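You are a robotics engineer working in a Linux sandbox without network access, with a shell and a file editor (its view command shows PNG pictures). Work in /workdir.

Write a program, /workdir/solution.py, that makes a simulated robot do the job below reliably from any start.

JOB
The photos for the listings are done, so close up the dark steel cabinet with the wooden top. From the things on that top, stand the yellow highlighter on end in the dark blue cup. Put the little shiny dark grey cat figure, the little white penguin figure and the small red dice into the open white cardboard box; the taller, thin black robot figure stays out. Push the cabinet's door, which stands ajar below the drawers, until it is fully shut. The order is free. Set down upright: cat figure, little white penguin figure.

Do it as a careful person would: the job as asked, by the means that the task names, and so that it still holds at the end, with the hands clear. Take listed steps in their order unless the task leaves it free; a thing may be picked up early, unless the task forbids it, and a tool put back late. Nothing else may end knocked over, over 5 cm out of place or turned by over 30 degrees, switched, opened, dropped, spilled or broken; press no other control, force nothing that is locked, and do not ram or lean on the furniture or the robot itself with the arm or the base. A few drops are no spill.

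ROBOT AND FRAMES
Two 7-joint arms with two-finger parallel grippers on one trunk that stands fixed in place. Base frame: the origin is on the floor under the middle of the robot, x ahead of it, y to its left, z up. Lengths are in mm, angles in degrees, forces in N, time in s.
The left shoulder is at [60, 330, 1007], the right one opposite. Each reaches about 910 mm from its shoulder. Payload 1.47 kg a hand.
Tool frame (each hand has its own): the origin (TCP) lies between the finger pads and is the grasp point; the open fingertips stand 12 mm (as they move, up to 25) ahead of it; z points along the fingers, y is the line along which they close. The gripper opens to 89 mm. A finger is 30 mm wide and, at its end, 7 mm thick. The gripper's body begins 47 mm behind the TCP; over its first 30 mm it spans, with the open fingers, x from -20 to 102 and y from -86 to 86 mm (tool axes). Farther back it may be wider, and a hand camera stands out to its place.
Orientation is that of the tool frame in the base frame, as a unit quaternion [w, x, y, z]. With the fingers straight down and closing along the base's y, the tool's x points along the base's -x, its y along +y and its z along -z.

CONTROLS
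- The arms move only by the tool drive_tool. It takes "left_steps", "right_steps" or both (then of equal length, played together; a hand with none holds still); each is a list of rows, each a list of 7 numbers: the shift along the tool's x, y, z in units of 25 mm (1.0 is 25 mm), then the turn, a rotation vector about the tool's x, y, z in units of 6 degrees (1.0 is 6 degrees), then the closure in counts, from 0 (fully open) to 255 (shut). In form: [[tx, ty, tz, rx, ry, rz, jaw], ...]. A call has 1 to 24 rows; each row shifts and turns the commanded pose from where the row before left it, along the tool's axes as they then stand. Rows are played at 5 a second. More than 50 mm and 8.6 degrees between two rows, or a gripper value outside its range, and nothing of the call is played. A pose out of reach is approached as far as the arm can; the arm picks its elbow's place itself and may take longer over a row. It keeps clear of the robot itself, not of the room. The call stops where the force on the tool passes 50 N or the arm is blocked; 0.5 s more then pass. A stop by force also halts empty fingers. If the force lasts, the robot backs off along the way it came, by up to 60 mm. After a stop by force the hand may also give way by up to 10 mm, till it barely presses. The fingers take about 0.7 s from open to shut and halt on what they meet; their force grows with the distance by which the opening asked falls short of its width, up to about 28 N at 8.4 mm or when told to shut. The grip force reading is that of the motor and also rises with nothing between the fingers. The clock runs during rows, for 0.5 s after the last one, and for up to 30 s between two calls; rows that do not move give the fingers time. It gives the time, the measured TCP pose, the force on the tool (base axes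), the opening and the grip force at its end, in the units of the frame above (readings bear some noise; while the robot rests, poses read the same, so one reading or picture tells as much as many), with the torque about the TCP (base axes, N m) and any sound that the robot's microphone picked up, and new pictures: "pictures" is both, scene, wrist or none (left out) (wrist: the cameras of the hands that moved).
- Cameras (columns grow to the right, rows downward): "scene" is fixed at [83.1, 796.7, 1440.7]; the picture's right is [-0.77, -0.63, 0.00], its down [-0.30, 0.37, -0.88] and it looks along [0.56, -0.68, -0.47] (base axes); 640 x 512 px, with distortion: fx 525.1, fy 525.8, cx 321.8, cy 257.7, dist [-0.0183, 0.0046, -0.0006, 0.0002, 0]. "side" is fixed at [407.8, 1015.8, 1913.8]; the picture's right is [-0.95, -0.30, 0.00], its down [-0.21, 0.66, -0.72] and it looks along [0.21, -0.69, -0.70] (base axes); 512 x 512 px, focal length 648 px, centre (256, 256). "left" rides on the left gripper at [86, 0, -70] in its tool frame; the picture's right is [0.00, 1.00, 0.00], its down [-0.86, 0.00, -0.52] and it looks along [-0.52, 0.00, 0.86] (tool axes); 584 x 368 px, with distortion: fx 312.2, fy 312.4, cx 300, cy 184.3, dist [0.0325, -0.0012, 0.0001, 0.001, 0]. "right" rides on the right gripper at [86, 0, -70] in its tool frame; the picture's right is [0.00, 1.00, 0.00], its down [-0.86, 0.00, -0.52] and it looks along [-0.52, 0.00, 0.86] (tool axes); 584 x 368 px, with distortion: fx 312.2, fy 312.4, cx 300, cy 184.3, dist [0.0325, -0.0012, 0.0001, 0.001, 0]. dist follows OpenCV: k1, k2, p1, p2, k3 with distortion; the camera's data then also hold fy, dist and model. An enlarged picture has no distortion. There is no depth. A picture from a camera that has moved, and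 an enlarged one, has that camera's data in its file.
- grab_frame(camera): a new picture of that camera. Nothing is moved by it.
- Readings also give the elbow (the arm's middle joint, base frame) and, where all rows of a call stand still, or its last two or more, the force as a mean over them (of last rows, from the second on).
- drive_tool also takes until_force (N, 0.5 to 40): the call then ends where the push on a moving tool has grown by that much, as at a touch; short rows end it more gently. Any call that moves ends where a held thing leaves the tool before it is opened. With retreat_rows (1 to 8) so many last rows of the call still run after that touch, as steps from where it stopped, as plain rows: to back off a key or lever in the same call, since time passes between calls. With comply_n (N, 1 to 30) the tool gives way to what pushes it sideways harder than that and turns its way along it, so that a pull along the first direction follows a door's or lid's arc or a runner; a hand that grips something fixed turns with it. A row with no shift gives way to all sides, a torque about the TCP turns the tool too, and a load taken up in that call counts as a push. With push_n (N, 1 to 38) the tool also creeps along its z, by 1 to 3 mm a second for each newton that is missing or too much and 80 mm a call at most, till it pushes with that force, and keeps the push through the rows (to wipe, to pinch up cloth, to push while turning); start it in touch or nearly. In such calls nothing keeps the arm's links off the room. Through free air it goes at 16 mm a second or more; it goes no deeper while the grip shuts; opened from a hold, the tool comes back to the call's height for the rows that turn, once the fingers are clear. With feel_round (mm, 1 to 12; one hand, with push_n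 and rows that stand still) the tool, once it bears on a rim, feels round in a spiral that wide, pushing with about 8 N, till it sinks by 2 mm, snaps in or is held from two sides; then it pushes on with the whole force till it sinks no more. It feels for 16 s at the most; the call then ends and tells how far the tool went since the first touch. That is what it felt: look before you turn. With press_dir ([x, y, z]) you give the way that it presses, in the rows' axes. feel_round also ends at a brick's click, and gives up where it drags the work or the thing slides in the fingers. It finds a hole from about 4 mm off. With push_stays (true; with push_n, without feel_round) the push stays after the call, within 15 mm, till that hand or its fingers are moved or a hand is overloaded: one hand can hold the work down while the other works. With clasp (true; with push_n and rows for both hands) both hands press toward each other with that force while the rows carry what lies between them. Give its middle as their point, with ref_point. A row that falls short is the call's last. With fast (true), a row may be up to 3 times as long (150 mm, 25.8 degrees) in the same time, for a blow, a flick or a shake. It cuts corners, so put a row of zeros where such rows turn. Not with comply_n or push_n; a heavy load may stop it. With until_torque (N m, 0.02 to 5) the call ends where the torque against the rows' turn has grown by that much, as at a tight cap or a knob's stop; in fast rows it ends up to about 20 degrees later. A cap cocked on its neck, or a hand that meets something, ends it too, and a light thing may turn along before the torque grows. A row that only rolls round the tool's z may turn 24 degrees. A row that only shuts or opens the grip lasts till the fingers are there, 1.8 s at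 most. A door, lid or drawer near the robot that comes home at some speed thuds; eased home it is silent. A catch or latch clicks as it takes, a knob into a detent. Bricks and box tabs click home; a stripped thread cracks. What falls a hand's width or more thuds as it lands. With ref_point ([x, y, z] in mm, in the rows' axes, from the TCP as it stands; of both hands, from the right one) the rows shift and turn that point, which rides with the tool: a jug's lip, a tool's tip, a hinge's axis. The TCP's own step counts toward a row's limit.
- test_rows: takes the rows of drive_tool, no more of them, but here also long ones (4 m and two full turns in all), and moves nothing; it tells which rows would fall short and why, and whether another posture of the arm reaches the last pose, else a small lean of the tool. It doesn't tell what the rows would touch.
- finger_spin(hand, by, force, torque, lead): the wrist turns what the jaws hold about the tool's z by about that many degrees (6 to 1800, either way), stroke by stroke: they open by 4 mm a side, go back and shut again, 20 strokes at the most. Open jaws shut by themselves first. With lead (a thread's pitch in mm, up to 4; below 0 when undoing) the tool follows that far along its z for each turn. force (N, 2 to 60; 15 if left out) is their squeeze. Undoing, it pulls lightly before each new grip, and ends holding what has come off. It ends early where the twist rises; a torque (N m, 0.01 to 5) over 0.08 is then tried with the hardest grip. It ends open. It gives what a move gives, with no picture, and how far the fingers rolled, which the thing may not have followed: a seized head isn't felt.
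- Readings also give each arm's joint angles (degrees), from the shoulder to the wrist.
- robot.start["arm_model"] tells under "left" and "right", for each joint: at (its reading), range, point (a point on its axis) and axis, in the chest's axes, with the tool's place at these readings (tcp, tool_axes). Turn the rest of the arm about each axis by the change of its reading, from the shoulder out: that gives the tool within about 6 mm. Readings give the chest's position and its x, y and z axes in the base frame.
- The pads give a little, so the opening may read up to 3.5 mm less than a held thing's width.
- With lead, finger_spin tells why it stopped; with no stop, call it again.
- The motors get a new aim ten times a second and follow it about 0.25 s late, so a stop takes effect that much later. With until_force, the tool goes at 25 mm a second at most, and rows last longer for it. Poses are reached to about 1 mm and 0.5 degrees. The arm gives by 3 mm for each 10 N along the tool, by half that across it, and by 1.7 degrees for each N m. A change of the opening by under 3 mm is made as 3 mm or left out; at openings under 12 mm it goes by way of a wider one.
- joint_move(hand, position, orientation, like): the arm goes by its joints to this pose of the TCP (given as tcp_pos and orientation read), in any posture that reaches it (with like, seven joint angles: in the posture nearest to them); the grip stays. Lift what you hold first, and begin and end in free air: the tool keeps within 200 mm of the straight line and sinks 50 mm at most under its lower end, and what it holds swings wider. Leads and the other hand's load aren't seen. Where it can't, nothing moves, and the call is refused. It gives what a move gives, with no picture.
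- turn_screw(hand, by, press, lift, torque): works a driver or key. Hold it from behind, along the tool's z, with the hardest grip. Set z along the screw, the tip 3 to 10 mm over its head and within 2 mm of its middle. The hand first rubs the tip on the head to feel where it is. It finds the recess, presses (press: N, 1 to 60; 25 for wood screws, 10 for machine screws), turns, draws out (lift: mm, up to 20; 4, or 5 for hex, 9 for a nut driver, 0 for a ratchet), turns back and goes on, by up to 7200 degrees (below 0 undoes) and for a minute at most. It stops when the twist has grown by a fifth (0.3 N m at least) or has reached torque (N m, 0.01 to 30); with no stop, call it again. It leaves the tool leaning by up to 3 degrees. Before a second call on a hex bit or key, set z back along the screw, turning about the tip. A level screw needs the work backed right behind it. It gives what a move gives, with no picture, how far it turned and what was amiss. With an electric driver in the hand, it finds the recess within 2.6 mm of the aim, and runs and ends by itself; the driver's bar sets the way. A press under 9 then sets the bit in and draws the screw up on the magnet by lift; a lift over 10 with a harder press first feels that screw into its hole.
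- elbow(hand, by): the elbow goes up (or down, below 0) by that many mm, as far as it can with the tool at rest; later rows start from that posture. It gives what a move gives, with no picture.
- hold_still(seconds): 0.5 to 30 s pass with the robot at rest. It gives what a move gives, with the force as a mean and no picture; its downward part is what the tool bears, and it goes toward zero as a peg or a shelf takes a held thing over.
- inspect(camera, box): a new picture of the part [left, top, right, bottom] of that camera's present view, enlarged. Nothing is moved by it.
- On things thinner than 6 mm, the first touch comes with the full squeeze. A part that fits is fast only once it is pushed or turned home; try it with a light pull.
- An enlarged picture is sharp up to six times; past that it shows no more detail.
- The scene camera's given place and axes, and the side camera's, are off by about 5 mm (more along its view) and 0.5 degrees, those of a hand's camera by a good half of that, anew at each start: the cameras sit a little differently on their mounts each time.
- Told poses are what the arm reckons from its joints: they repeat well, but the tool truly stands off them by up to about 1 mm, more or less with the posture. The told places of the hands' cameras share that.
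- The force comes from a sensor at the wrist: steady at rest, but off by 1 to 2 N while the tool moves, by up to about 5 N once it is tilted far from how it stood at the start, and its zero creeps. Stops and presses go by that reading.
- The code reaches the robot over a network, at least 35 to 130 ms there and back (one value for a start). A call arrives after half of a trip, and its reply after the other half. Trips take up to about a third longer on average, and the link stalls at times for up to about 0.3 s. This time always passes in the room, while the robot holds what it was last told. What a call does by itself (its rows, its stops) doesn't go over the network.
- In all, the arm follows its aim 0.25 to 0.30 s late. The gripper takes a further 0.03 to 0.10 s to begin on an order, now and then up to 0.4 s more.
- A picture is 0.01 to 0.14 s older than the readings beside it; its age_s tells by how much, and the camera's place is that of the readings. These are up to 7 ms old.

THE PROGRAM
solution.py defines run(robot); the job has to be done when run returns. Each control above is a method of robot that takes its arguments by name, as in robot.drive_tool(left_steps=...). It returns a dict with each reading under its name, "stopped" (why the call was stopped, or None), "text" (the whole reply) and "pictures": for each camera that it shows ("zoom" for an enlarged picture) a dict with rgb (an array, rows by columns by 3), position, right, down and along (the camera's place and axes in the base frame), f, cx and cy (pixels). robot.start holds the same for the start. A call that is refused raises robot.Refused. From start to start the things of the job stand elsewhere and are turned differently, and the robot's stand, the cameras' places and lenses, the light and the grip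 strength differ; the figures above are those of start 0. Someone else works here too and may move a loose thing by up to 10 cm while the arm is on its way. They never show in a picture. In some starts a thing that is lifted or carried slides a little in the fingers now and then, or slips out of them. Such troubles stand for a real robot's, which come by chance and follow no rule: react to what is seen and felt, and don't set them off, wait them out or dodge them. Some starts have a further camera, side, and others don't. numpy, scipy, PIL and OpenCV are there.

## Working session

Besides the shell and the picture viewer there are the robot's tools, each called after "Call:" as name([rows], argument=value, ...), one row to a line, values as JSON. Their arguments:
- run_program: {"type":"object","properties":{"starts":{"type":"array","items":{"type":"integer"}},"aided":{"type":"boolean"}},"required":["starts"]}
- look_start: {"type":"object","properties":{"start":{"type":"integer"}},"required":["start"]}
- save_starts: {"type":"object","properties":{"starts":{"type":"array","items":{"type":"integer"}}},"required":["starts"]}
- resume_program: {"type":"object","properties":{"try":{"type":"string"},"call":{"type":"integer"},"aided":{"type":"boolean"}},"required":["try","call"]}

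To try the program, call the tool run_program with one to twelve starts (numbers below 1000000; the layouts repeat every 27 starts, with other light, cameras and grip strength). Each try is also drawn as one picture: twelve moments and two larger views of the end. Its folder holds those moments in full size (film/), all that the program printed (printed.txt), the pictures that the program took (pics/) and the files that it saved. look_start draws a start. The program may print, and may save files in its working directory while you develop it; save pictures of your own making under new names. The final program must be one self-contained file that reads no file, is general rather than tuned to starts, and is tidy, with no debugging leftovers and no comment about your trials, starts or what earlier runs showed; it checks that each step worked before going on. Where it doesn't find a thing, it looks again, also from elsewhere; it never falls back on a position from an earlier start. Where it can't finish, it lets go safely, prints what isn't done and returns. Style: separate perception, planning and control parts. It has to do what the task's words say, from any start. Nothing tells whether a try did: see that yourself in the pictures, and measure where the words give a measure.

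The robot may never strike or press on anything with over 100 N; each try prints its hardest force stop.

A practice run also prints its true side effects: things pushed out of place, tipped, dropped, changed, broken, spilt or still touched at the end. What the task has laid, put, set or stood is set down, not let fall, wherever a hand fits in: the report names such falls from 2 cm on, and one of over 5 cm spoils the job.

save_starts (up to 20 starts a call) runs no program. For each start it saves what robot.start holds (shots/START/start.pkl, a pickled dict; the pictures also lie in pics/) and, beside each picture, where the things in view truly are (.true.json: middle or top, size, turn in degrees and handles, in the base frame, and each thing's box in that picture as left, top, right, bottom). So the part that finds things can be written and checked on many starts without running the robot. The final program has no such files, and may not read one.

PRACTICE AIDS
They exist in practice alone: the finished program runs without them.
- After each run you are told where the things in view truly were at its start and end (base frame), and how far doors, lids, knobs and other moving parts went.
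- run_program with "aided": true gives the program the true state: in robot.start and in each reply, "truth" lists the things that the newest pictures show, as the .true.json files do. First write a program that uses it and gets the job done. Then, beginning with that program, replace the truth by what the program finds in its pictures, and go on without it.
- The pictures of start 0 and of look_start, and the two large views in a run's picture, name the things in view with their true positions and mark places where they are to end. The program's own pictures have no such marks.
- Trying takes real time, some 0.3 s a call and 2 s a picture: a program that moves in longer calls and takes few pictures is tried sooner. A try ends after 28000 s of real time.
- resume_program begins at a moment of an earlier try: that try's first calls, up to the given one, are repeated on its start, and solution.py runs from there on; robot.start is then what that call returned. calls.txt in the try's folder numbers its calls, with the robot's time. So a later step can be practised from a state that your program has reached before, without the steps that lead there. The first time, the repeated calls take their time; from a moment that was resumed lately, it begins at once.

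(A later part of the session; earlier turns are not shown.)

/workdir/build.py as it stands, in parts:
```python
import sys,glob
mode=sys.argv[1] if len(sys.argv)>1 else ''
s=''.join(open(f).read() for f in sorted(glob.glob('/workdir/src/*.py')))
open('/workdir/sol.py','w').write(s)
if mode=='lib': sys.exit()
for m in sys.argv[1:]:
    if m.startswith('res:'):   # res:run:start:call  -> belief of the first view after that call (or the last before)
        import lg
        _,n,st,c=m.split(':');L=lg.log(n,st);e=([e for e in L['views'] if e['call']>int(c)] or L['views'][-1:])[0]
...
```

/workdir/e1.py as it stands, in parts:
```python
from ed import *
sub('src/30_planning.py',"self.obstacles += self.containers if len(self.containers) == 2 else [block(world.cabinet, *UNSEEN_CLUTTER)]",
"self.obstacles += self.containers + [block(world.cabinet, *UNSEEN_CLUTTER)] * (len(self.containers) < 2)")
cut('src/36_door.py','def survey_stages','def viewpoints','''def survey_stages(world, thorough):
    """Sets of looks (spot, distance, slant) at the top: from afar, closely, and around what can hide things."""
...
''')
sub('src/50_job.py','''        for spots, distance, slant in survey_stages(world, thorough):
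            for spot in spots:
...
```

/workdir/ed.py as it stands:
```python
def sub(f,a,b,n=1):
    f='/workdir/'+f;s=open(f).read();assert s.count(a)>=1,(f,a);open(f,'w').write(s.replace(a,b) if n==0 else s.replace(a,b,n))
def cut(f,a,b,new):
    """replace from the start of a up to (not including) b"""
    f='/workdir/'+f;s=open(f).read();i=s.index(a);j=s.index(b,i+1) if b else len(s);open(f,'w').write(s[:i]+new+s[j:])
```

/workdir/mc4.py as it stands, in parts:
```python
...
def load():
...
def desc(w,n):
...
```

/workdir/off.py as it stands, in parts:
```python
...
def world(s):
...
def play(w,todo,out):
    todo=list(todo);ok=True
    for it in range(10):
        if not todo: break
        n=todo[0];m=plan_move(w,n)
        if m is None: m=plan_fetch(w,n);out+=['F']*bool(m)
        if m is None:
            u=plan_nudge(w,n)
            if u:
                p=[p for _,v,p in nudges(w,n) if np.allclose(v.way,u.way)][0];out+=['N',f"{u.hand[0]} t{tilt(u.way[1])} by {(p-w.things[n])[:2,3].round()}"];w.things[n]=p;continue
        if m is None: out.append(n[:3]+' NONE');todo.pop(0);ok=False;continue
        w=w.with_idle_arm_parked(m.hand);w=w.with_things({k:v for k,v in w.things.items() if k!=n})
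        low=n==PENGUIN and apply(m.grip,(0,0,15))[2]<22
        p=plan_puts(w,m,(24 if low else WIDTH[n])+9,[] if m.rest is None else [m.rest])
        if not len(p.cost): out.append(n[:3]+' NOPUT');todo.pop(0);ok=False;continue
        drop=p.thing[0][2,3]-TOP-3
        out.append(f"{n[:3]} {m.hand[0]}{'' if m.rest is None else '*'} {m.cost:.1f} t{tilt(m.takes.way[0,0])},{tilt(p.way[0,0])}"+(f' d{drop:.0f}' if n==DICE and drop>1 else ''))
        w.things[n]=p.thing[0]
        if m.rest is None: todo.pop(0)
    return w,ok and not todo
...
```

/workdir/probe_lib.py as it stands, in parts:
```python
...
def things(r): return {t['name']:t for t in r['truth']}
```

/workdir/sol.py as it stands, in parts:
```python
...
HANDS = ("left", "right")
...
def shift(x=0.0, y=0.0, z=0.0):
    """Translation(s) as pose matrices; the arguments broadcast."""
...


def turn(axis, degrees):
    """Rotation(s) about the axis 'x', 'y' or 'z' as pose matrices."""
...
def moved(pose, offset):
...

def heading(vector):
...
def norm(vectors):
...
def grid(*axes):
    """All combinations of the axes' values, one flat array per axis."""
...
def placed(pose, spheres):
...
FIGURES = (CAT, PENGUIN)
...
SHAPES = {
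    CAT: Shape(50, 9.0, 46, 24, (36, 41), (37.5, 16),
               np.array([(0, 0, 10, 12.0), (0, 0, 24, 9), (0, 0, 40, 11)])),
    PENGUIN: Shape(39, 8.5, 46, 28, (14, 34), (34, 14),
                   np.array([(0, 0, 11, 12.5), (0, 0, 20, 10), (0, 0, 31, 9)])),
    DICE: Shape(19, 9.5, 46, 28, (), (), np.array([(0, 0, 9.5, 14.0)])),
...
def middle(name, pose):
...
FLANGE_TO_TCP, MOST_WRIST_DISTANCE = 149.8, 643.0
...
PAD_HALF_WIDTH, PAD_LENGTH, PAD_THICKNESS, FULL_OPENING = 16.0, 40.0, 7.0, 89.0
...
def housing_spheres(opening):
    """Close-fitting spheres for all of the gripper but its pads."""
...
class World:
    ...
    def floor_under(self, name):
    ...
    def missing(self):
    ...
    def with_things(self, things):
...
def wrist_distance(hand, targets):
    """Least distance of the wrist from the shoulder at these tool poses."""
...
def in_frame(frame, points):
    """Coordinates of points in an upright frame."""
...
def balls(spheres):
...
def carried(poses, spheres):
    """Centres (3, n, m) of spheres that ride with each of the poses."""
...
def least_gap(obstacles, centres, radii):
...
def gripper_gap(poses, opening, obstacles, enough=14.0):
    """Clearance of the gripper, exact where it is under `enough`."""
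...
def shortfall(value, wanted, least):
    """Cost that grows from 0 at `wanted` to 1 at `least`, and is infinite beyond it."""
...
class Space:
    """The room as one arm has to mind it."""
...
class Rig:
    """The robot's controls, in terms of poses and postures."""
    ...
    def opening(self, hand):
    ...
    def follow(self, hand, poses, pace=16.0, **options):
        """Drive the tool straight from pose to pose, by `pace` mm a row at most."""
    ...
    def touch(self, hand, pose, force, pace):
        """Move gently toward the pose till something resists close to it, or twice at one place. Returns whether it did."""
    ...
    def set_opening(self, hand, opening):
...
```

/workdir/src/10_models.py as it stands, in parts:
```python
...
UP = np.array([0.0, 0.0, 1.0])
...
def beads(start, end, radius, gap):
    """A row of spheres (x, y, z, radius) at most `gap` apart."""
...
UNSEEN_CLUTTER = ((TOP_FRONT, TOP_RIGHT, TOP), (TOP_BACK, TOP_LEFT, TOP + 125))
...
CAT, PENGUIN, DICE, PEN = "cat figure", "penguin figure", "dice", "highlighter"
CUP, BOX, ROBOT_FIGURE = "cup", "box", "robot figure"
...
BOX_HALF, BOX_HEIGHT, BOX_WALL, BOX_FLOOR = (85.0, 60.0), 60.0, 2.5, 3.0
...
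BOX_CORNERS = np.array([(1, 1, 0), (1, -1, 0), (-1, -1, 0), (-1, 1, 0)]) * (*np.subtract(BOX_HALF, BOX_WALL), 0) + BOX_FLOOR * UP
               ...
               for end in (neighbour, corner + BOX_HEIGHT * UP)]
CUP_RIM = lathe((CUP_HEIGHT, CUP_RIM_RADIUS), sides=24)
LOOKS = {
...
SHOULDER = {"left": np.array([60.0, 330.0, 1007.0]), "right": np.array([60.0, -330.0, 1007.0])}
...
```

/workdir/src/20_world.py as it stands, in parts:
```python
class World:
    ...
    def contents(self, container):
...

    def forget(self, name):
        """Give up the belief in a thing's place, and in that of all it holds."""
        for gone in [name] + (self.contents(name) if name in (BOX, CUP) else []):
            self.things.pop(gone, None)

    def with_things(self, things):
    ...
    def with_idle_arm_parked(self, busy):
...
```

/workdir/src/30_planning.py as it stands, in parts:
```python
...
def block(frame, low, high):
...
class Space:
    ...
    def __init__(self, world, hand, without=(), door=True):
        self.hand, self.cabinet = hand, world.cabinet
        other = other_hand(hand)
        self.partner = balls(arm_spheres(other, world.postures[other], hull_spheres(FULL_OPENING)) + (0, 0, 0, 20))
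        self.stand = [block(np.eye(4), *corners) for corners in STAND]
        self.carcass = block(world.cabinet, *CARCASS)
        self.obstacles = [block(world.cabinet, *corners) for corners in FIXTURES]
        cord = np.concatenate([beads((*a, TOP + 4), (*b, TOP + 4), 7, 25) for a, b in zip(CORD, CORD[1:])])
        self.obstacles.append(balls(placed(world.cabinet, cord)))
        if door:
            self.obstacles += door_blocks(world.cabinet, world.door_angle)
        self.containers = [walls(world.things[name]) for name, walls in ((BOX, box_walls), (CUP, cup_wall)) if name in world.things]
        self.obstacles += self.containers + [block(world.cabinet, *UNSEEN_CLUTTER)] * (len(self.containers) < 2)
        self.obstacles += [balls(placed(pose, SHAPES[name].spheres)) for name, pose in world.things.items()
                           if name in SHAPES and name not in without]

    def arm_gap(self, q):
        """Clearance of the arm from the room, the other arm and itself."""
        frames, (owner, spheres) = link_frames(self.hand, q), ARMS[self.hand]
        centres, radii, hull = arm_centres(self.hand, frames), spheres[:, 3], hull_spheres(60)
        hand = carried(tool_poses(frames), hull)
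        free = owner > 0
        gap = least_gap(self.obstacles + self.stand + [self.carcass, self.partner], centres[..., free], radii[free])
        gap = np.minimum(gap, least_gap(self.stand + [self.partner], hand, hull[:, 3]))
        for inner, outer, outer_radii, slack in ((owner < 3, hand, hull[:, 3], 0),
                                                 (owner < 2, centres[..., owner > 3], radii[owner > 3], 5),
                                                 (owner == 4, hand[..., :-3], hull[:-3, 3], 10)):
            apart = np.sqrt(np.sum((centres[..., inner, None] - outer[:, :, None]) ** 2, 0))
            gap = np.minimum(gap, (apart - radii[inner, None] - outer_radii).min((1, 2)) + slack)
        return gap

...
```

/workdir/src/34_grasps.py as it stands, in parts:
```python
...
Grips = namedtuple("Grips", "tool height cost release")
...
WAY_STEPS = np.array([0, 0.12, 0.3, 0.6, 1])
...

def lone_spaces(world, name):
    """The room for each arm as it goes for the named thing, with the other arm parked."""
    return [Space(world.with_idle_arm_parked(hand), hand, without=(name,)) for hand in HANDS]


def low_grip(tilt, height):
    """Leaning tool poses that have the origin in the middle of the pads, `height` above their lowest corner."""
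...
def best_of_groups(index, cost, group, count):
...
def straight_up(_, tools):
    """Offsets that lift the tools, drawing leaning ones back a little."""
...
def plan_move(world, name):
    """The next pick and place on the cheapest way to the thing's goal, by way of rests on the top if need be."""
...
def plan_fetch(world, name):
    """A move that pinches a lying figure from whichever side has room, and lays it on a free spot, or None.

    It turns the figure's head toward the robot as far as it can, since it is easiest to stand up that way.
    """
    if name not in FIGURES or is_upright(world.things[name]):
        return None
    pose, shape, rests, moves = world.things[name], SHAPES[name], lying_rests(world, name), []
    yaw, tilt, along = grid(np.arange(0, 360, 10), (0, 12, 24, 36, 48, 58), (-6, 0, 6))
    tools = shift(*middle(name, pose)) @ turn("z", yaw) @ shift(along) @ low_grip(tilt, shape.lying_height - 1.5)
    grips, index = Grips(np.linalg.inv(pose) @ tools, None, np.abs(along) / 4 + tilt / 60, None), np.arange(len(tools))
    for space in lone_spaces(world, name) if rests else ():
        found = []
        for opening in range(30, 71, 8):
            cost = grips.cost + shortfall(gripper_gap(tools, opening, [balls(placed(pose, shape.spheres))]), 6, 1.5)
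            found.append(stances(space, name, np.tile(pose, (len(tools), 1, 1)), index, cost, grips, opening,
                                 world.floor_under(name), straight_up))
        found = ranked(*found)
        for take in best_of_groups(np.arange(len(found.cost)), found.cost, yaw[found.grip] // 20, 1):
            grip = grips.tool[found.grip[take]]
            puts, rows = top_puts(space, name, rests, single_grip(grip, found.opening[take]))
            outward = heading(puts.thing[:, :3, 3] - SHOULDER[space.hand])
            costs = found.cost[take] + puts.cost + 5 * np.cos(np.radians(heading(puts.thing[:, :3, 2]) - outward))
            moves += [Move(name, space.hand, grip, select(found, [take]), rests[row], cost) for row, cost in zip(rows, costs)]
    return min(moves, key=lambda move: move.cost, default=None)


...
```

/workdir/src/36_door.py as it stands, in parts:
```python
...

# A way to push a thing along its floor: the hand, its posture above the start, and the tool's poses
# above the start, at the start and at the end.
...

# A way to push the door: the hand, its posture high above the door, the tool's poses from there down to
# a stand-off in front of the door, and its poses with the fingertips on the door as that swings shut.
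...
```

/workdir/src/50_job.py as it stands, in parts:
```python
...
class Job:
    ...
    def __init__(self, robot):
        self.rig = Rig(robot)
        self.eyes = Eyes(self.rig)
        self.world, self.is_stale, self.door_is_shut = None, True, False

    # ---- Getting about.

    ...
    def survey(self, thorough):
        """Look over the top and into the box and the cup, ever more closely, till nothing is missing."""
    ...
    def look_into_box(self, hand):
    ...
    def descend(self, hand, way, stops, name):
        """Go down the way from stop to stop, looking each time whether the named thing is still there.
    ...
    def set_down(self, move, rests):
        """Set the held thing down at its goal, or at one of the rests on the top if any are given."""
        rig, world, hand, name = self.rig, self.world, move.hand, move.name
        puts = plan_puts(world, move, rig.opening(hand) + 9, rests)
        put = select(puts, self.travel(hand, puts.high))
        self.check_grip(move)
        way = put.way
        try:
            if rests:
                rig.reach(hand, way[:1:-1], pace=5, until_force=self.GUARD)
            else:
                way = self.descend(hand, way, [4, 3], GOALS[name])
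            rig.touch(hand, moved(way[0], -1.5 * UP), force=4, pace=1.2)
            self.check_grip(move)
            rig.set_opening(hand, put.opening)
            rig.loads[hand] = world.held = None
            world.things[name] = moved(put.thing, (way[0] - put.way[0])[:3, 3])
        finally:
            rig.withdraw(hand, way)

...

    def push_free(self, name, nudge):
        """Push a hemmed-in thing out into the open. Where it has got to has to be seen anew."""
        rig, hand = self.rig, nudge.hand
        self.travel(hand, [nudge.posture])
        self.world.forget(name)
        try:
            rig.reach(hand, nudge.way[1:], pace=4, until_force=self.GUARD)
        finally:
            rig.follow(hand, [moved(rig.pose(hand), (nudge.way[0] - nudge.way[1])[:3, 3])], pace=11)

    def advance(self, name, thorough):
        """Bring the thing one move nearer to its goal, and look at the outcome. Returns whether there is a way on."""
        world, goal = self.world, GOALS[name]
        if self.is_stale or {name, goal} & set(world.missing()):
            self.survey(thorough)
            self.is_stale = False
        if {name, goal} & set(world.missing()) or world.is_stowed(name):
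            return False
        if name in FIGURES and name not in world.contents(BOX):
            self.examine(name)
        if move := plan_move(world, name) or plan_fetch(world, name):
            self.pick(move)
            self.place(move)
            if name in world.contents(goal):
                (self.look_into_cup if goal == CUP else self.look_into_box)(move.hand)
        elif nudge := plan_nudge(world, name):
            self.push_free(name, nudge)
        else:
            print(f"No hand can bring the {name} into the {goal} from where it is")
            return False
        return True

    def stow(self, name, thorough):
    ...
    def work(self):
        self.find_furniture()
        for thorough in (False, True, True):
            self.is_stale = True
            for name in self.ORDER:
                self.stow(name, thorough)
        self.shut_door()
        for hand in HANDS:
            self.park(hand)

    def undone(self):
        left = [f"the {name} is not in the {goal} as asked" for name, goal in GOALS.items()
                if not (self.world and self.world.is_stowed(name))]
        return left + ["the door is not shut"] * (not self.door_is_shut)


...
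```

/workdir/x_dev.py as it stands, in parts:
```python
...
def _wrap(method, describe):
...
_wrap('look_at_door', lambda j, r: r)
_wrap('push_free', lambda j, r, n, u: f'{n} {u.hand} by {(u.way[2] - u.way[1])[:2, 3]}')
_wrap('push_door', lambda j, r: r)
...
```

```bash
cd /workdir && cp -r src src_v2 && cat > e2.py <<'EOF'
from ed import *
cut('src/36_door.py','# A way to push a thing along its floor','# A way to push the door:','''# A way to slide a thing along its floor: the hand and its posture above the start, the jaws' opening as they come and go,
# the tool's poses above the start, at the start, at the end and above the end, the thing's travel, and a cost.
Slide = namedtuple("Slide", "name hand posture opening way travel cost")


def slide_ways(starts, travels):
    ends, rise = moved(starts, travels), straight_up(None, starts)
    return np.stack([moved(starts, rise), starts, ends, moved(ends, rise)], 1)


def travel_cost(world, name, spheres, travels, obstacles):
    """What it costs to slide the thing by each of the travels: it must not run into anything or toward the top's edge."""
    poses = [moved(np.tile(world.things[name], (len(travels), 1, 1)), part * travels) for part in np.linspace(0, 1, 12)]
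    room = np.array([least_gap(obstacles, carried(pose, spheres), spheres[:, 3]) for pose in poses])
    before, after = (in_frame(world.cabinet, carried(pose, spheres))[0].min(1) for pose in (poses[0], poses[-1]))
    return shortfall(room.min(0) - np.minimum(room[0], 8), 0, -4) + shortfall(after - np.minimum(before, 90), 0, -30)


def best_slides(space, name, ways, opening, travels, cost):
    """The cheapest slide for each of the travels that the arm can make."""
    reach = np.max([wrist_distance(space.hand, ways[:, stop]) for stop in range(4)], 0)
    cost = cost + shortfall(-reach, -590, -MOST_WRIST_DISTANCE)
    group = np.unique(np.round(travels), axis=0, return_inverse=True)[1].ravel()
    keep, least = np.flatnonzero(np.isfinite(cost)), np.full(len(cost), 14.0)
    for part, stop in product((0, 0.85, 0.5, 0.15, 0.3, 0.7), (1, 0, 2)):
        poses = moved(ways[keep, stop], part * (ways[keep, stop + 1] - ways[keep, stop])[:, :3, 3])
        least[keep] = np.minimum(least[keep], gripper_gap(poses, opening, space.obstacles))
        keep = keep[least[keep] > 2]
    cost += 2 * shortfall(least, 10, 2)
    keep = best_of_groups(keep, cost, group, 4)
    extra, postures, _ = space.postures(*ways[keep].transpose(1, 0, 2, 3))
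    total = cost[keep] + extra
    return [Slide(name, space.hand, postures[i], opening, ways[keep[i]], travels[keep[i]], total[i])
            for i in best_of_groups(np.flatnonzero(np.isfinite(total)), total, group[keep], 1)]


def nudges(world, name):
    """Slides in which the shut fingers push the thing, or lean over it and rake it, into the open."""
    pose, spheres, floor = world.things[name], SHAPES[name].spheres, world.floor_under(name)
    centre, body, housing = middle(name, pose), placed(pose, spheres), housing_spheres(0)
    yaws, lengths = heading(pose[:3, 2]) + np.arange(0, 360, 15), (20, 32, 48, 70, 100)
    yaw, side, tilt, rake, aside, stand_off, height = grid(np.arange(len(yaws)), (-90, 90), (-40, -20, 0, 20, 40, 55), (0, 20, 40),
                                                           (-9, 0, 9), (4, 10, 18, 28), (8.5, 14))
    frames = shift(*centre[:2], floor + height + rake / 13) @ turn("z", yaws[yaw])
    along, across, _ = carried(np.linalg.inv(frames), body)
    behind = np.where(np.abs(across - aside[:, None]) < PAD_HALF_WIDTH + body[:, 3], body[:, 3] - along, 0).max(1)
    starts = frames @ shift(-behind - stand_off, aside) @ turn("y", rake) @ turn("z", side) @ low_grip(tilt, 6.0)
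    cost = np.abs(aside) / 20 + (height - 8.5) / 6 + shortfall(gripper_gap(starts, 0, [balls(body)]), 4, 1)
    cost += shortfall((carried(starts, housing)[2] - housing[:, 3]).min(1) - floor, 8, 3)
    cost += 2 * shortfall(gripper_gap(starts, 0, Space(world, HANDS[0], without=(name,)).obstacles), 10, 2) * 0
    travels = (turn("z", yaws)[:, None, :3, 0] * np.array(lengths)[:, None]).reshape(-1, 3)
    start, length = grid(np.flatnonzero(np.isfinite(cost)), np.arange(len(lengths)))
    travel, found = yaw[start] * len(lengths) + length, []
    ways = slide_ways(starts[start], travels[travel] + frames[start, :3, 0] * (stand_off - 9 + rake / 6)[start, None])
    for space in lone_spaces(world, name):
        openness = least_gap(space.obstacles, (centre + travels).T[..., None], np.zeros(1))
        worth = travel_cost(world, name, spheres, travels, space.obstacles) + 6 * shortfall(openness, 70, 20) + norm(travels) / 100
        found += best_slides(space, name, ways, 0, travels[travel], cost[start] + worth[travel])
    return sorted(found, key=lambda slide: slide.cost)


def plan_nudge(world, name):
    """A slide that brings a hemmed-in thing out to where it can be taken, or None."""
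    for slide in nudges(world, name)[:8]:
        after = world.with_things({**world.things, name: moved(world.things[name], slide.travel)})
        if plan_fetch(after, name) or plan_move(after, name):
            return slide
    return None


''')
sub('src/36_door.py','''    cost += 2 * shortfall(gripper_gap(starts, 0, Space(world, HANDS[0], without=(name,)).obstacles), 10, 2) * 0
''','')
sub('src/34_grasps.py','''    yaw, tilt, along = grid(np.arange(0, 360, 10), (0, 12, 24, 36, 48, 58), (-6, 0, 6))
    tools = shift(*middle(name, pose)) @ turn("z", yaw) @ shift(along) @ low_grip(tilt, shape.lying_height - 1.5)
    grips, index = Grips(np.linalg.inv(pose) @ tools, None, np.abs(along) / 4 + tilt / 60, None), np.arange(len(tools))
''','''    yaw, tilt, along, roll = grid(np.arange(0, 360, 10), (0, 12, 24, 36, 48, 58), (-18, -11, -6, 0, 6, 11, 18), (-11, 0, 11))
    tools = moved(turn("z", yaw) @ shift(along, 0, np.abs(roll) / 3.5) @ turn("x", roll) @ low_grip(tilt, shape.lying_height - 1.5),
                  middle(name, pose))
    overlap = np.abs(np.cos(np.radians(yaw - heading(pose[:3, 2])))) * shape.length / 3 + PAD_HALF_WIDTH - np.abs(along)
    cost = np.abs(along) / 4 + tilt / 60 + np.abs(roll) / 6 + shortfall(overlap, 10, 4.5)
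    grips, index = Grips(np.linalg.inv(pose) @ tools, None, cost, None), np.arange(len(tools))
''')
EOF
python3 e2.py; python3 build.py lib; (OMP_NUM_THREADS=1 timeout 570 python3 mc4.py 0 > a.txt 2>&1 & OMP_NUM_THREADS=1 timeout 570 python3 mc4.py 1 > b.txt 2>&1; wait; cat a.txt b.txt | sort)
```

```text
- 10 5 pen at[-54.  46.] dir159 gx9 gy-1 oth51 1s
- 16 16 cat at[-55.  -6.] dir147 gx4 gy32 oth-0 1s
- 19 3 cat at[-50.  33.] dir-156 gx7 gy6 oth13 1s
- 32 16 cat at[71. 31.] dir83 gx-1 gy0 oth48 1s
- 73 20 pen at[-24. -30.] dir79 gx45 gy7 oth-1 1s
- 77 2 hig at[ -9. -48.] dir-3 gx21 gy-1 oth99 1s
- 88 16 pen at[  9. -31.] dir43 gx56 gy8 oth-1 1s
- 89 16 hig at[12. 48.] dir177 gx18 gy-1 oth99 1s
- 94 2 pen at[  3. -41.] dir-42 gx62 gy-0 oth2 1s
- 95 3 hig at[18. 48.] dir176 gx13 gy-1 oth99 1s
11 16
13 18
F 12 23 pen at[-26.  -4.] dir-165 gx37 gy41 oth-1 2s
F 14 23 pen at[67.  7.] dir-117 gx-1 gy31 oth41 1s
F 20 9 pen at[ 33. -10.] dir-21 gx30 gy34 oth40 2s
F 21 16 pen at[ 34. -25.] dir-163 gx28 gy20 oth7 1s
F 27 23 pen at[-28.  17.] dir-67 gx39 gy20 oth13 2s
F 28 16 pen at[32.  0.] dir-2 gx30 gy45 oth-1 1s
F 36 3 pen at[ 35. -38.] dir72 gx35 gy-1 oth15 1s
F 37 3 pen at[-64.   5.] dir32 gx-1 gy37 oth61 1s
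F 38 9 cat at[-5. 10.] dir-147 gx54 gy27 oth-1 1s
F 4 16 cat at[ 2. 38.] dir40 gx58 gy-1 oth11 1s
F 46 3 cat at[-43. -33.] dir2 gx13 gy12 oth12 0s
F 51 25 cat at[66.  8.] dir64 gx-1 gy25 oth35 1s
F 54 5 pen at[ 52. -12.] dir55 gx15 gy26 oth20 1s
F 57 25 pen at[ 31. -20.] dir-49 gx35 gy19 oth0 1s
F 62 23 cat at[58. 21.] dir-70 gx9 gy11 oth43 0s
F 63 25 cat at[58. 30.] dir157 gx-1 gy10 oth46 0s
F 66 9 cat at[-42. -15.] dir18 gx14 gy26 oth-1 1s
F 67 25 pen at[63.  7.] dir18 gx-1 gy38 oth34 1s
F 84 3 cat at[-38.  37.] dir157 gx20 gy3 oth11 1s
F 92 2 pen at[35. 11.] dir-148 gx28 gy30 oth-1 1s
F 93 2 pen at[51.  9.] dir-166 gx11 gy34 oth11 1s
M 29 3 hig at[-34.   3.] dir21 gx-1 gy31 oth99 2s
M 53 20 hig at[16.  7.] dir-129 gx29 gy7 oth99 2s
M 83 20 hig at[ -4. -17.] dir-52 gx42 gy-1 oth99 2s
```

```bash
cd /workdir && cat > e3.py <<'EOF'
from ed import *
cut('src/36_door.py','# A way to slide a thing along its floor','# A way to push the door:','''# A way to slide a thing along its floor: the hand and its posture above the start, the jaws' opening as they come and go,
# the tool's poses above the start, at the start, at the end and above the end, the thing's travel, and a cost.
Slide = namedtuple("Slide", "name hand posture opening way travel cost")
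HAUL_OPENING = 26


def star(first_heading, lengths):
    """Level offsets of the given lengths in 24 directions, shaped (direction, length, 3)."""
    return turn("z", first_heading + np.arange(0, 360, 15))[:, None, :3, 0] * np.array(lengths)[:, None]


def travel_cost(world, name, travels, obstacles):
    """What it costs to slide the thing by each of the travels. It must not run into anything, or near the top's edge."""
    spheres = BOX_SPHERES if name == BOX else SHAPES[name].spheres
    poses = [shift(*(part * travels).T) @ world.things[name] for part in np.linspace(0, 1, 12)]
    room = np.array([least_gap(obstacles, carried(pose, spheres), spheres[:, 3]) for pose in poses])
    before, after = (in_frame(world.cabinet, carried(pose, spheres))[0].min(1) for pose in (poses[0], poses[-1]))
    return (shortfall(room.min(0) - np.minimum(room[0], 8), 0, -3) + shortfall(after - np.minimum(before, 80), 0, -30)
            + norm(travels) / 150)


def slides(world, name, opening, starts, strokes, costs, travels, index):
    """For each of the travels and each hand, the best stroke that it can make. `index` tells each stroke's travel."""
    ends, rise, found = moved(starts, strokes), straight_up(None, starts), []
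    ways = np.stack([moved(starts, rise), starts, ends, moved(ends, rise)], 1)
    for space in lone_spaces(world, name, *world.contents(BOX) if name == BOX else ()):
        reach = np.max([wrist_distance(space.hand, ways[:, stop]) for stop in range(4)], 0)
        cost = costs + travel_cost(world, name, travels, space.obstacles)[index] + shortfall(-reach, -590, -MOST_WRIST_DISTANCE)
        keep, least = np.flatnonzero(np.isfinite(cost)), np.full(len(cost), 14.0)
        for part, stop in product((0, 0.85, 0.5, 0.15, 0.3, 0.7), (1, 0, 2)):
            poses = moved(ways[keep, stop], part * (ways[keep, stop + 1] - ways[keep, stop])[:, :3, 3])
            least[keep] = np.minimum(least[keep], gripper_gap(poses, opening, space.obstacles))
            keep = keep[least[keep] > 2]
        cost += 2 * shortfall(least, 10, 2)
        keep = best_of_groups(keep, cost, index, 6)
        extra, postures, _ = space.postures(*ways[keep].transpose(1, 0, 2, 3))
        total = cost[keep] + extra
        found += [Slide(name, space.hand, postures[i], opening, ways[keep[i]], travels[index[keep[i]]], total[i])
                  for i in best_of_groups(np.flatnonzero(np.isfinite(total)), total, index[keep], 1)]
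    return found


def nudges(world, name):
    """Slides in which the back of a shut finger pushes a small thing."""
    pose, floor, housing = world.things[name], world.floor_under(name), housing_spheres(0)
    body, travels = placed(pose, SHAPES[name].spheres), star(heading(pose[:3, 2]), (25, 45, 70, 100))
    direction, side, tilt, aside, stand_off, length = grid(np.arange(len(travels)), (-90, 90), (-40, -20, 0, 20, 40, 55),
                                                           (-9, 0, 9), (18, 28), np.arange(travels.shape[1]))
    frames = shift(*middle(name, pose)[:2], floor + 8.5) @ turn("z", heading(travels[direction, 0]))
    along, across, _ = carried(np.linalg.inv(frames), body)
    behind = np.where(np.abs(across - aside[:, None]) < PAD_HALF_WIDTH + body[:, 3], body[:, 3] - along, 0).max(1)
    starts = frames @ shift(-behind - stand_off, aside) @ turn("z", side) @ low_grip(tilt, 6.0)
    strokes = travels[direction, length] + frames[:, :3, 0] * (stand_off - 10)[:, None]
    costs = np.abs(aside) / 20 + shortfall(gripper_gap(starts, 0, [balls(body)]), 4, 1)
    costs += shortfall((carried(starts, housing)[2] - housing[:, 3]).min(1) - floor, 8, 3)
    return slides(world, name, 0, starts, strokes, costs, travels.reshape(-1, 3), direction * travels.shape[1] + length)


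def hauls(world, travels):
    """Slides in which the jaws hold the box by a wall."""
    wall, along, side, tilt = grid(np.arange(4), np.linspace(-0.6, 0.6, 5), (0, 180), (0, 20, 35, 45, 55))
    half_length, half_width = np.array([BOX_HALF, BOX_HALF[::-1]])[wall % 2].T
    starts = (world.things[BOX] @ turn("z", 90 * wall) @ shift(along * half_length, half_width - BOX_WALL / 2, BOX_HEIGHT - 11)
              @ turn("z", side) @ low_grip(tilt, 8.0))
    obstacles = lone_spaces(world)[0].obstacles
    gaps = [gripper_gap(moved(starts, part * straight_up(None, starts)), HAUL_OPENING, obstacles) for part in WAY_STEPS]
    costs = 2 * shortfall(np.min(gaps, 0), 11, 5) + along ** 2 + (tilt / 60) ** 2
    start, index = grid(np.flatnonzero(np.isfinite(costs)), np.arange(len(travels)))
    return slides(world, BOX, HAUL_OPENING, starts[start], travels[index], costs[start], travels, index)


def hardship(world, name, hand):
    """How hemmed in the thing is, and how far from the hand's shoulder."""
    centre = middle(name, world.things[name])
    gaps = np.array([obstacle(centre) for obstacle in Space(world, hand, without=(name,)).obstacles])
    return 6 * shortfall(gaps, 80, -10).sum() + 20 * shortfall(-norm(centre - SHOULDER[hand]), -600, -1200)


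def plan_slide(world, name, may_haul=True):
    """A slide after which a hemmed-in thing can be taken, or None: of the thing itself, of the dice beside it or of the box."""
    for other in dict.fromkeys([name] + [DICE] * ({name, DICE} <= set(world.contents(BOX))) + [BOX] * may_haul):
        found = hauls(world, star(0, (35, 70, 120, 180, 250)).reshape(-1, 3)) if other == BOX else nudges(world, other)
        found.sort(key=lambda slide: slide.cost + hardship(world.slid(other, slide.travel), name, slide.hand))
        for rank, slide in enumerate(found[:6]):
            after = world.slid(other, slide.travel)
            if plan_fetch(after, name) or plan_move(after, name) or (other == BOX and rank < 2 and plan_slide(after, name, False)):
                return slide
    return None


def plan_haul_to(world, spot):
    """A slide that brings the box to the spot or close by, or None."""
    misses = np.r_[np.zeros((1, 3)), star(0, (12, 25))[::3].reshape(-1, 3)]
    travel = spot - world.things[BOX][:3, 3]
    return min(hauls(world, travel + misses), key=lambda slide: slide.cost + norm(slide.travel - travel) / 8, default=None)


''')
sub('src/34_grasps.py','''def lone_spaces(world, name):
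    """The room for each arm as it goes for the named thing, with the other arm parked."""
    return [Space(world.with_idle_arm_parked(hand), hand, without=(name,)) for hand in HANDS]''','''def lone_spaces(world, *names):
    """The room for each arm as it goes for the named things, with the other arm parked."""
    return [Space(world.with_idle_arm_parked(hand), hand, without=names) for hand in HANDS]''')
cut('src/30_planning.py','        self.containers = [','    def arm_gap','''        if not {BOX, CUP} <= set(world.things):
            self.obstacles.append(block(world.cabinet, *UNSEEN_CLUTTER))
        things = {name: pose for name, pose in world.things.items() if name not in without}
        self.containers = [walls(things[name]) for name, walls in ((BOX, box_walls), (CUP, cup_wall)) if name in things]
        self.obstacles += self.containers
        self.obstacles += [balls(placed(pose, SHAPES[name].spheres)) for name, pose in things.items() if name in SHAPES]

''')
sub('src/20_world.py','''    def forget(self, name):
        """Give up the belief in a thing's place, and in that of all it holds."""
        for gone in [name] + (self.contents(name) if name in (BOX, CUP) else []):
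            self.things.pop(gone, None)
''','''    def with_contents(self, name):
        return [name] + (self.contents(name) if name in (BOX, CUP) else [])

    def forget(self, name):
        """Give up the belief in a thing's place, and in that of all it holds."""
        for gone in self.with_contents(name):
            self.things.pop(gone, None)

    def slid(self, name, travel):
        """The world as it would be with the thing, and all it holds, moved along."""
        return self.with_things({**self.things, **{rider: moved(self.things[rider], travel) for rider in self.with_contents(name)}})
''')
sub('src/34_grasps.py','XXXX','') if False else None
sub('src/36_door.py','lone_spaces(world, name, *world.contents(BOX) if name == BOX else ())','lone_spaces(world, *world.with_contents(name))')
sub('src/10_models.py','''CUP_RIM = lathe''','''BOX_SPHERES = np.concatenate([beads(corner + z * UP, neighbour + z * UP, BOX_WALL, 12)
                              for corner, neighbour in zip(BOX_CORNERS, np.roll(BOX_CORNERS, 1, 0)) for z in (6, 50)])
CUP_RIM = lathe''')
cut('off.py','            u=plan_nudge(w,n)','        if m is None: out.append','''            u=plan_slide(w,n)
            if u: out+=['N',f"{u.name[:3]} {u.hand[0]} t{tilt(u.way[1])} by {u.travel[:2].round()}"];w=w.slid(u.name,u.travel);continue
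''')
EOF
python3 e3.py; python3 build.py lib; cat > mc5.py <<'EOF'
from mc4 import *
ok=[]
for i,(s,n,w,B) in list(enumerate(load()))[int(sys.argv[1])::2]:
    if not eval(sys.argv[2]): continue
    t=time.time();out=[];home=w.things[BOX][:3,3];w2,r=play(w,[n],out);back=''
    if norm(w2.things[BOX][:3,3]-home)>1: u=plan_haul_to(w2,home);back=f'back {norm(w2.things[BOX][:3,3]+u.travel-home):.0f} c{u.cost:.1f}' if u else 'NOBACK'
    ok.append(r);print('ok  ' if r else 'FAIL',i,s,f'B{B:.0f}',desc(w,n),' | '.join(o for o in out if o in 'F' or 'by' in o or 'NO' in o),back,f'{time.time()-t:.0f}s',flush=True)
print(sum(ok),len(ok))
EOF
(OMP_NUM_THREADS=1 timeout 570 python3 mc5.py 0 "B>700 and i<48 or i in(10,16,19,32,73,88,94)" > a.txt 2>&1 & OMP_NUM_THREADS=1 timeout 570 python3 mc5.py 1 "B>700 and i<48 or i in(10,16,19,32,73,88,94)" > b.txt 2>&1; wait; cat a.txt b.txt | sort)
```

```text
12 21
14 18
FAIL 10 5 B609 pen at[-54.  46.] dir159 gx9 gy-1 oth51 pen NONE  19s
FAIL 13 7 B854 pen at[-66. -40.] dir137 gx-1 gy-1 oth46 pen NONE  13s
FAIL 16 16 B625 cat at[-55.  -6.] dir147 gx4 gy32 oth-0 cat NONE  11s
FAIL 17 19 B873 hig at[14. 48.] dir3 gx19 gy-1 oth99 hig NONE  6s
FAIL 19 3 B541 cat at[-50.  33.] dir-156 gx7 gy6 oth13 cat NONE  19s
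FAIL 22 1 B894 cat at[ 15. -28.] dir-37 gx45 gy10 oth-1 cat NONE  5s
FAIL 31 18 B854 cat at[-31. -47.] dir-1 gx24 gy-1 oth36 cat NONE  9s
FAIL 32 16 B625 cat at[71. 31.] dir83 gx-1 gy0 oth48 cat NONE  19s
FAIL 35 6 B782 hig at[14. 47.] dir179 gx16 gy-1 oth99 hig NONE  6s
FAIL 39 22 B868 pen at[65. 39.] dir68 gx4 gy-1 oth72 pen NONE  15s
FAIL 45 4 B784 pen at[ 59. -24.] dir-165 gx3 gy21 oth21 pen NONE  7s
FAIL 47 24 B813 hig at[  4. -48.] dir-2 gx29 gy-1 oth99 hig NONE  7s
FAIL 5 22 B868 hig at[-32.  36.] dir-14 gx-1 gy-1 oth99 hig NONE  6s
ok   0 12 B832 pen at[ 48. -31.] dir104 gx20 gy6 oth27 F  3s
ok   1 14 B851 cat at[-42.  23.] dir-133 gx20 gy11 oth43 box l t45 by [-116.  -31.] | F back 0 c1.9 4s
ok   11 24 B813 hig at[17. 11.] dir-9 gx16 gy28 oth99 box l t35 by [-120.    0.] back 0 c1.3 6s
ok   15 7 B854 pen at[44. 43.] dir147 gx19 gy-1 oth42 box l t45 by [-127.  127.] | F back 0 c2.0 8s
ok   18 11 B785 cat at[19. 13.] dir150 gx39 gy25 oth13 box l t35 by [-85.  85.] | F back 0 c1.2 5s
ok   2 17 B865 cat at[49.  5.] dir-6 gx7 gy39 oth25 box l t45 by [-120.    0.] | F back 0 c1.9 4s
ok   23 0 B857 hig at[ 42. -19.] dir137 gx-1 gy-1 oth99 box l t55 by [-116.  -31.] back 12 c1.9 6s
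ok   24 0 B857 cat at[-45. -35.] dir-118 gx19 gy-1 oth4 box l t55 by [-174.  -47.] | F back 12 c2.3 4s
ok   25 14 B851 cat at[-40.  22.] dir98 gx29 gy10 oth31 box l t45 by [-116.  -31.] back 0 c1.9 3s
ok   26 21 B880 cat at[-47.  -0.] dir-33 gx11 gy37 oth11 box l t45 by [-156.  -90.] | F back 0 c2.4 4s
ok   3 12 B832 cat at[33. 44.] dir-9 gx24 gy-1 oth20 box l t45 by [-116.   31.] | F back 0 c1.5 5s
ok   30 7 B854 pen at[-32.   8.] dir-29 gx30 gy33 oth-1 box l t45 by [-177.  177.] | F back 0 c2.5 4s
ok   33 10 B822 pen at[ 13. -31.] dir120 gx53 gy7 oth22 box l t45 by [-104.   60.] back 0 c1.5 6s
ok   34 7 B854 pen at[-7. 19.] dir-17 gx54 gy23 oth-1 box l t45 by [-127.  127.] | F back 0 c2.0 5s
ok   40 17 B865 pen at[ 24. -19.] dir152 gx39 gy22 oth13 box l t45 by [-120.    0.] | F back 0 c1.6 4s
ok   41 14 B851 hig at[ 4. 10.] dir76 gx61 gy-1 oth99 box l t45 by [-116.  -31.] back 0 c1.9 5s
ok   42 18 B854 pen at[-40. -13.] dir133 gx26 gy26 oth20 box l t45 by [-116.  -31.] | F | F | F back 0 c1.6 10s
ok   43 11 B785 cat at[43.  9.] dir170 gx13 gy35 oth22 F  3s
ok   44 22 B868 pen at[10. 40.] dir57 gx57 gy-1 oth35 box l t55 by [-180.    0.] | F back 25 c1.7 5s
ok   6 19 B873 cat at[-48.  12.] dir45 gx12 gy24 oth51 box l t45 by [-174.   47.] | F back 25 c1.7 4s
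ok   7 21 B880 cat at[-13.  21.] dir-95 gx57 gy9 oth-1 box l t45 by [-156.  -90.] | F back 0 c2.4 3s
ok   73 20 B605 pen at[-24. -30.] dir79 gx45 gy7 oth-1 dic l t-20 by [ -0. -25.] | F  7s
ok   8 1 B894 pen at[-58.  39.] dir100 gx13 gy-1 oth71 box l t55 by [-217.  125.] | F back 25 c2.5 4s
ok   88 16 B625 pen at[  9. -31.] dir43 gx56 gy8 oth-1 dic l t20 by [-43.  12.]  5s
ok   9 7 B854 pen at[-34. -41.] dir-130 gx32 gy-1 oth17 box l t45 by [-177.  177.] | F back 0 c2.5 4s
ok   94 2 B593 pen at[  3. -41.] dir-42 gx62 gy-0 oth2 dic l t0 by [ 0. 45.] | F  6s
```

```bash
cd /workdir && cat > e4.py <<'EOF'
from ed import *
cut('src/50_job.py','    def push_free(','    def advance(','''    def slide(self, slide):
        """Push a small thing along, or draw the box by a wall, and see where it has got to."""
        rig, world, hand, name = self.rig, self.world, slide.hand, slide.name
        self.travel(hand, [slide.posture])
        rig.set_opening(hand, slide.opening)
        _, end, start, above = self.descend(hand, slide.way[::-1], [3], name)
        things = world.slid(name, slide.travel).things
        self.homes.setdefault(name, world.things[name][:3, 3])
        world.forget(name)
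        self.is_stale = True
        try:
            rig.reach(hand, [start], pace=4, until_force=self.GUARD)
            rig.set_opening(hand, 0)
            rig.reach(hand, [end], pace=4, until_force=1.5 * self.GUARD)
        finally:
            rig.set_opening(hand, slide.opening)
            rig.follow(hand, [moved(rig.pose(hand), (above - start)[:3, 3])], pace=11)
        if name == BOX:
            world.things, self.is_stale = things, False
            self.look_into_box(hand)

    def box_is_away(self):
        return BOX in self.homes and (BOX in self.world.missing() or norm(self.world.things[BOX][:3, 3] - self.homes[BOX]) > 32)

    def put_box_back(self):
        for _ in range(3):
            try:
                if self.box_is_away() and BOX in self.world.missing():
                    self.survey(thorough=True)
                if self.box_is_away() and BOX in self.world.things and (slide := plan_haul_to(self.world, self.homes[BOX])):
                    self.slide(slide)
            except Setback as setback:
                print(f"Looking again, since {setback}")
                self.world.forget(BOX)

''')
sub('src/50_job.py','''        elif nudge := plan_nudge(world, name):
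            self.push_free(name, nudge)
''','''        elif slide := plan_slide(world, name):
            self.slide(slide)
''')
sub('src/50_job.py','''        self.world, self.is_stale, self.door_is_shut = None, True, False
''','''        self.world, self.is_stale, self.door_is_shut = None, True, False
        self.homes = {}  # where things stood before they were slid
''')
sub('src/50_job.py','''                self.stow(name, thorough)
''','''                self.stow(name, thorough)
            self.put_box_back()
''')
sub('src/50_job.py','''left + ["the door is not shut"] * (not self.door_is_shut)''','''left + ["the box is not back in its place"] * self.box_is_away() + ["the door is not shut"] * (not self.door_is_shut)''')
sub('src/50_job.py','''            rig.touch(hand, moved(way[0], -1.5 * UP), force=4, pace=1.2)
''','''            rig.follow(hand, [way[1]], pace=5, until_force=4)
            rig.touch(hand, moved(way[0], -1.5 * UP), force=4, pace=1.2)
''')
sub('x_dev.py','''_wrap('push_free', lambda j, r, n, u: f'{n} {u.hand} by {(u.way[2] - u.way[1])[:2, 3]}')''','''_wrap('slide', lambda j, r, u: f'{u.name} {u.hand} by {u.travel[:2]}')''')
EOF
python3 e4.py; sed -n '/def set_down/,/def place/p' src/50_job.py
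```

```text
    def set_down(self, move, rests):
        """Set the held thing down at its goal, or at one of the rests on the top if any are given."""
        rig, world, hand, name = self.rig, self.world, move.hand, move.name
        puts = plan_puts(world, move, rig.opening(hand) + 9, rests)
        put = select(puts, self.travel(hand, puts.high))
        self.check_grip(move)
        way = put.way
        try:
            if rests:
                rig.reach(hand, way[:1:-1], pace=5, until_force=self.GUARD)
            else:
                way = self.descend(hand, way, [4, 3], GOALS[name])
            rig.follow(hand, [way[1]], pace=5, until_force=4)
            rig.touch(hand, moved(way[0], -1.5 * UP), force=4, pace=1.2)
            self.check_grip(move)
            rig.set_opening(hand, put.opening)
            rig.loads[hand] = world.held = None
            world.things[name] = moved(put.thing, (way[0] - put.way[0])[:3, 3])
        finally:
            rig.withdraw(hand, way)

    def place(self, move):
```

```bash
cd /workdir && cat > e5.py <<'EOF'
from ed import *
sub('src/50_job.py','''        self.world, self.is_stale, self.door_is_shut = None, True, False
        self.homes = {}  # where things stood before they were slid
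''','''        self.world, self.box_home, self.is_stale, self.door_is_shut = None, None, True, False
''')
sub('src/50_job.py','''        self.homes.setdefault(name, world.things[name][:3, 3])
''','''        if name == BOX and self.box_home is None:
            self.box_home = world.things[BOX][:3, 3]
''')
cut('src/50_job.py','    def box_is_away(','    def advance(','''    def box_is_away(self):
        """Whether the box has been drawn from its place, and not been seen back there."""
        return self.box_home is not None and (BOX in self.world.missing() or norm(self.world.things[BOX][:3, 3] - self.box_home) > 32)

    def put_box_back(self):
        for _ in range(3):
            try:
                if self.box_is_away() and BOX in self.world.missing():
                    self.survey(thorough=True)
                if self.box_is_away() and BOX in self.world.things and (slide := plan_haul_to(self.world, self.box_home)):
                    self.slide(slide)
            except Setback as setback:
                print(f"Looking again, since {setback}")
                self.world.forget(BOX)

''')
EOF
python3 e5.py; cat > x_boxdrop.py <<'EOF'


# ---------------- dev: let go of a figure over the box on purpose, to practise the recovery
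MOST_VIEWS = 260
SLIP = {}
_call2 = Rig.call
def _slipping(self, control, **a):
    r = _call2(self, control, **a); job = JOB[0]
    if not SLIP:
        g = np.random.default_rng(int(abs(self.robot.start['left_tcp_pos'][0] * 1000 + self.robot.start['right_tcp_pos'][1] * 10)))
        SLIP['todo'] = [FIGURES[g.integers(2)]]
    name = job and job.world and job.world.held
    if name in SLIP['todo'] and control == 'grab_frame' and TAG[-1] == 'set_down':
        SLIP['todo'].remove(name)
        hand = next(h for h in HANDS if self.loads[h] is not None)
        say('LET GO of', name, self.pose(hand)[:3, 3]); o = self.opening(hand)
        self.set_opening(hand, o + 4); self.set_opening(hand, 0)
    return r
Rig.call = _slipping
EOF
python3 build.py dev boxdrop && python3 -c "import solution"
```

```text
(no output)
```

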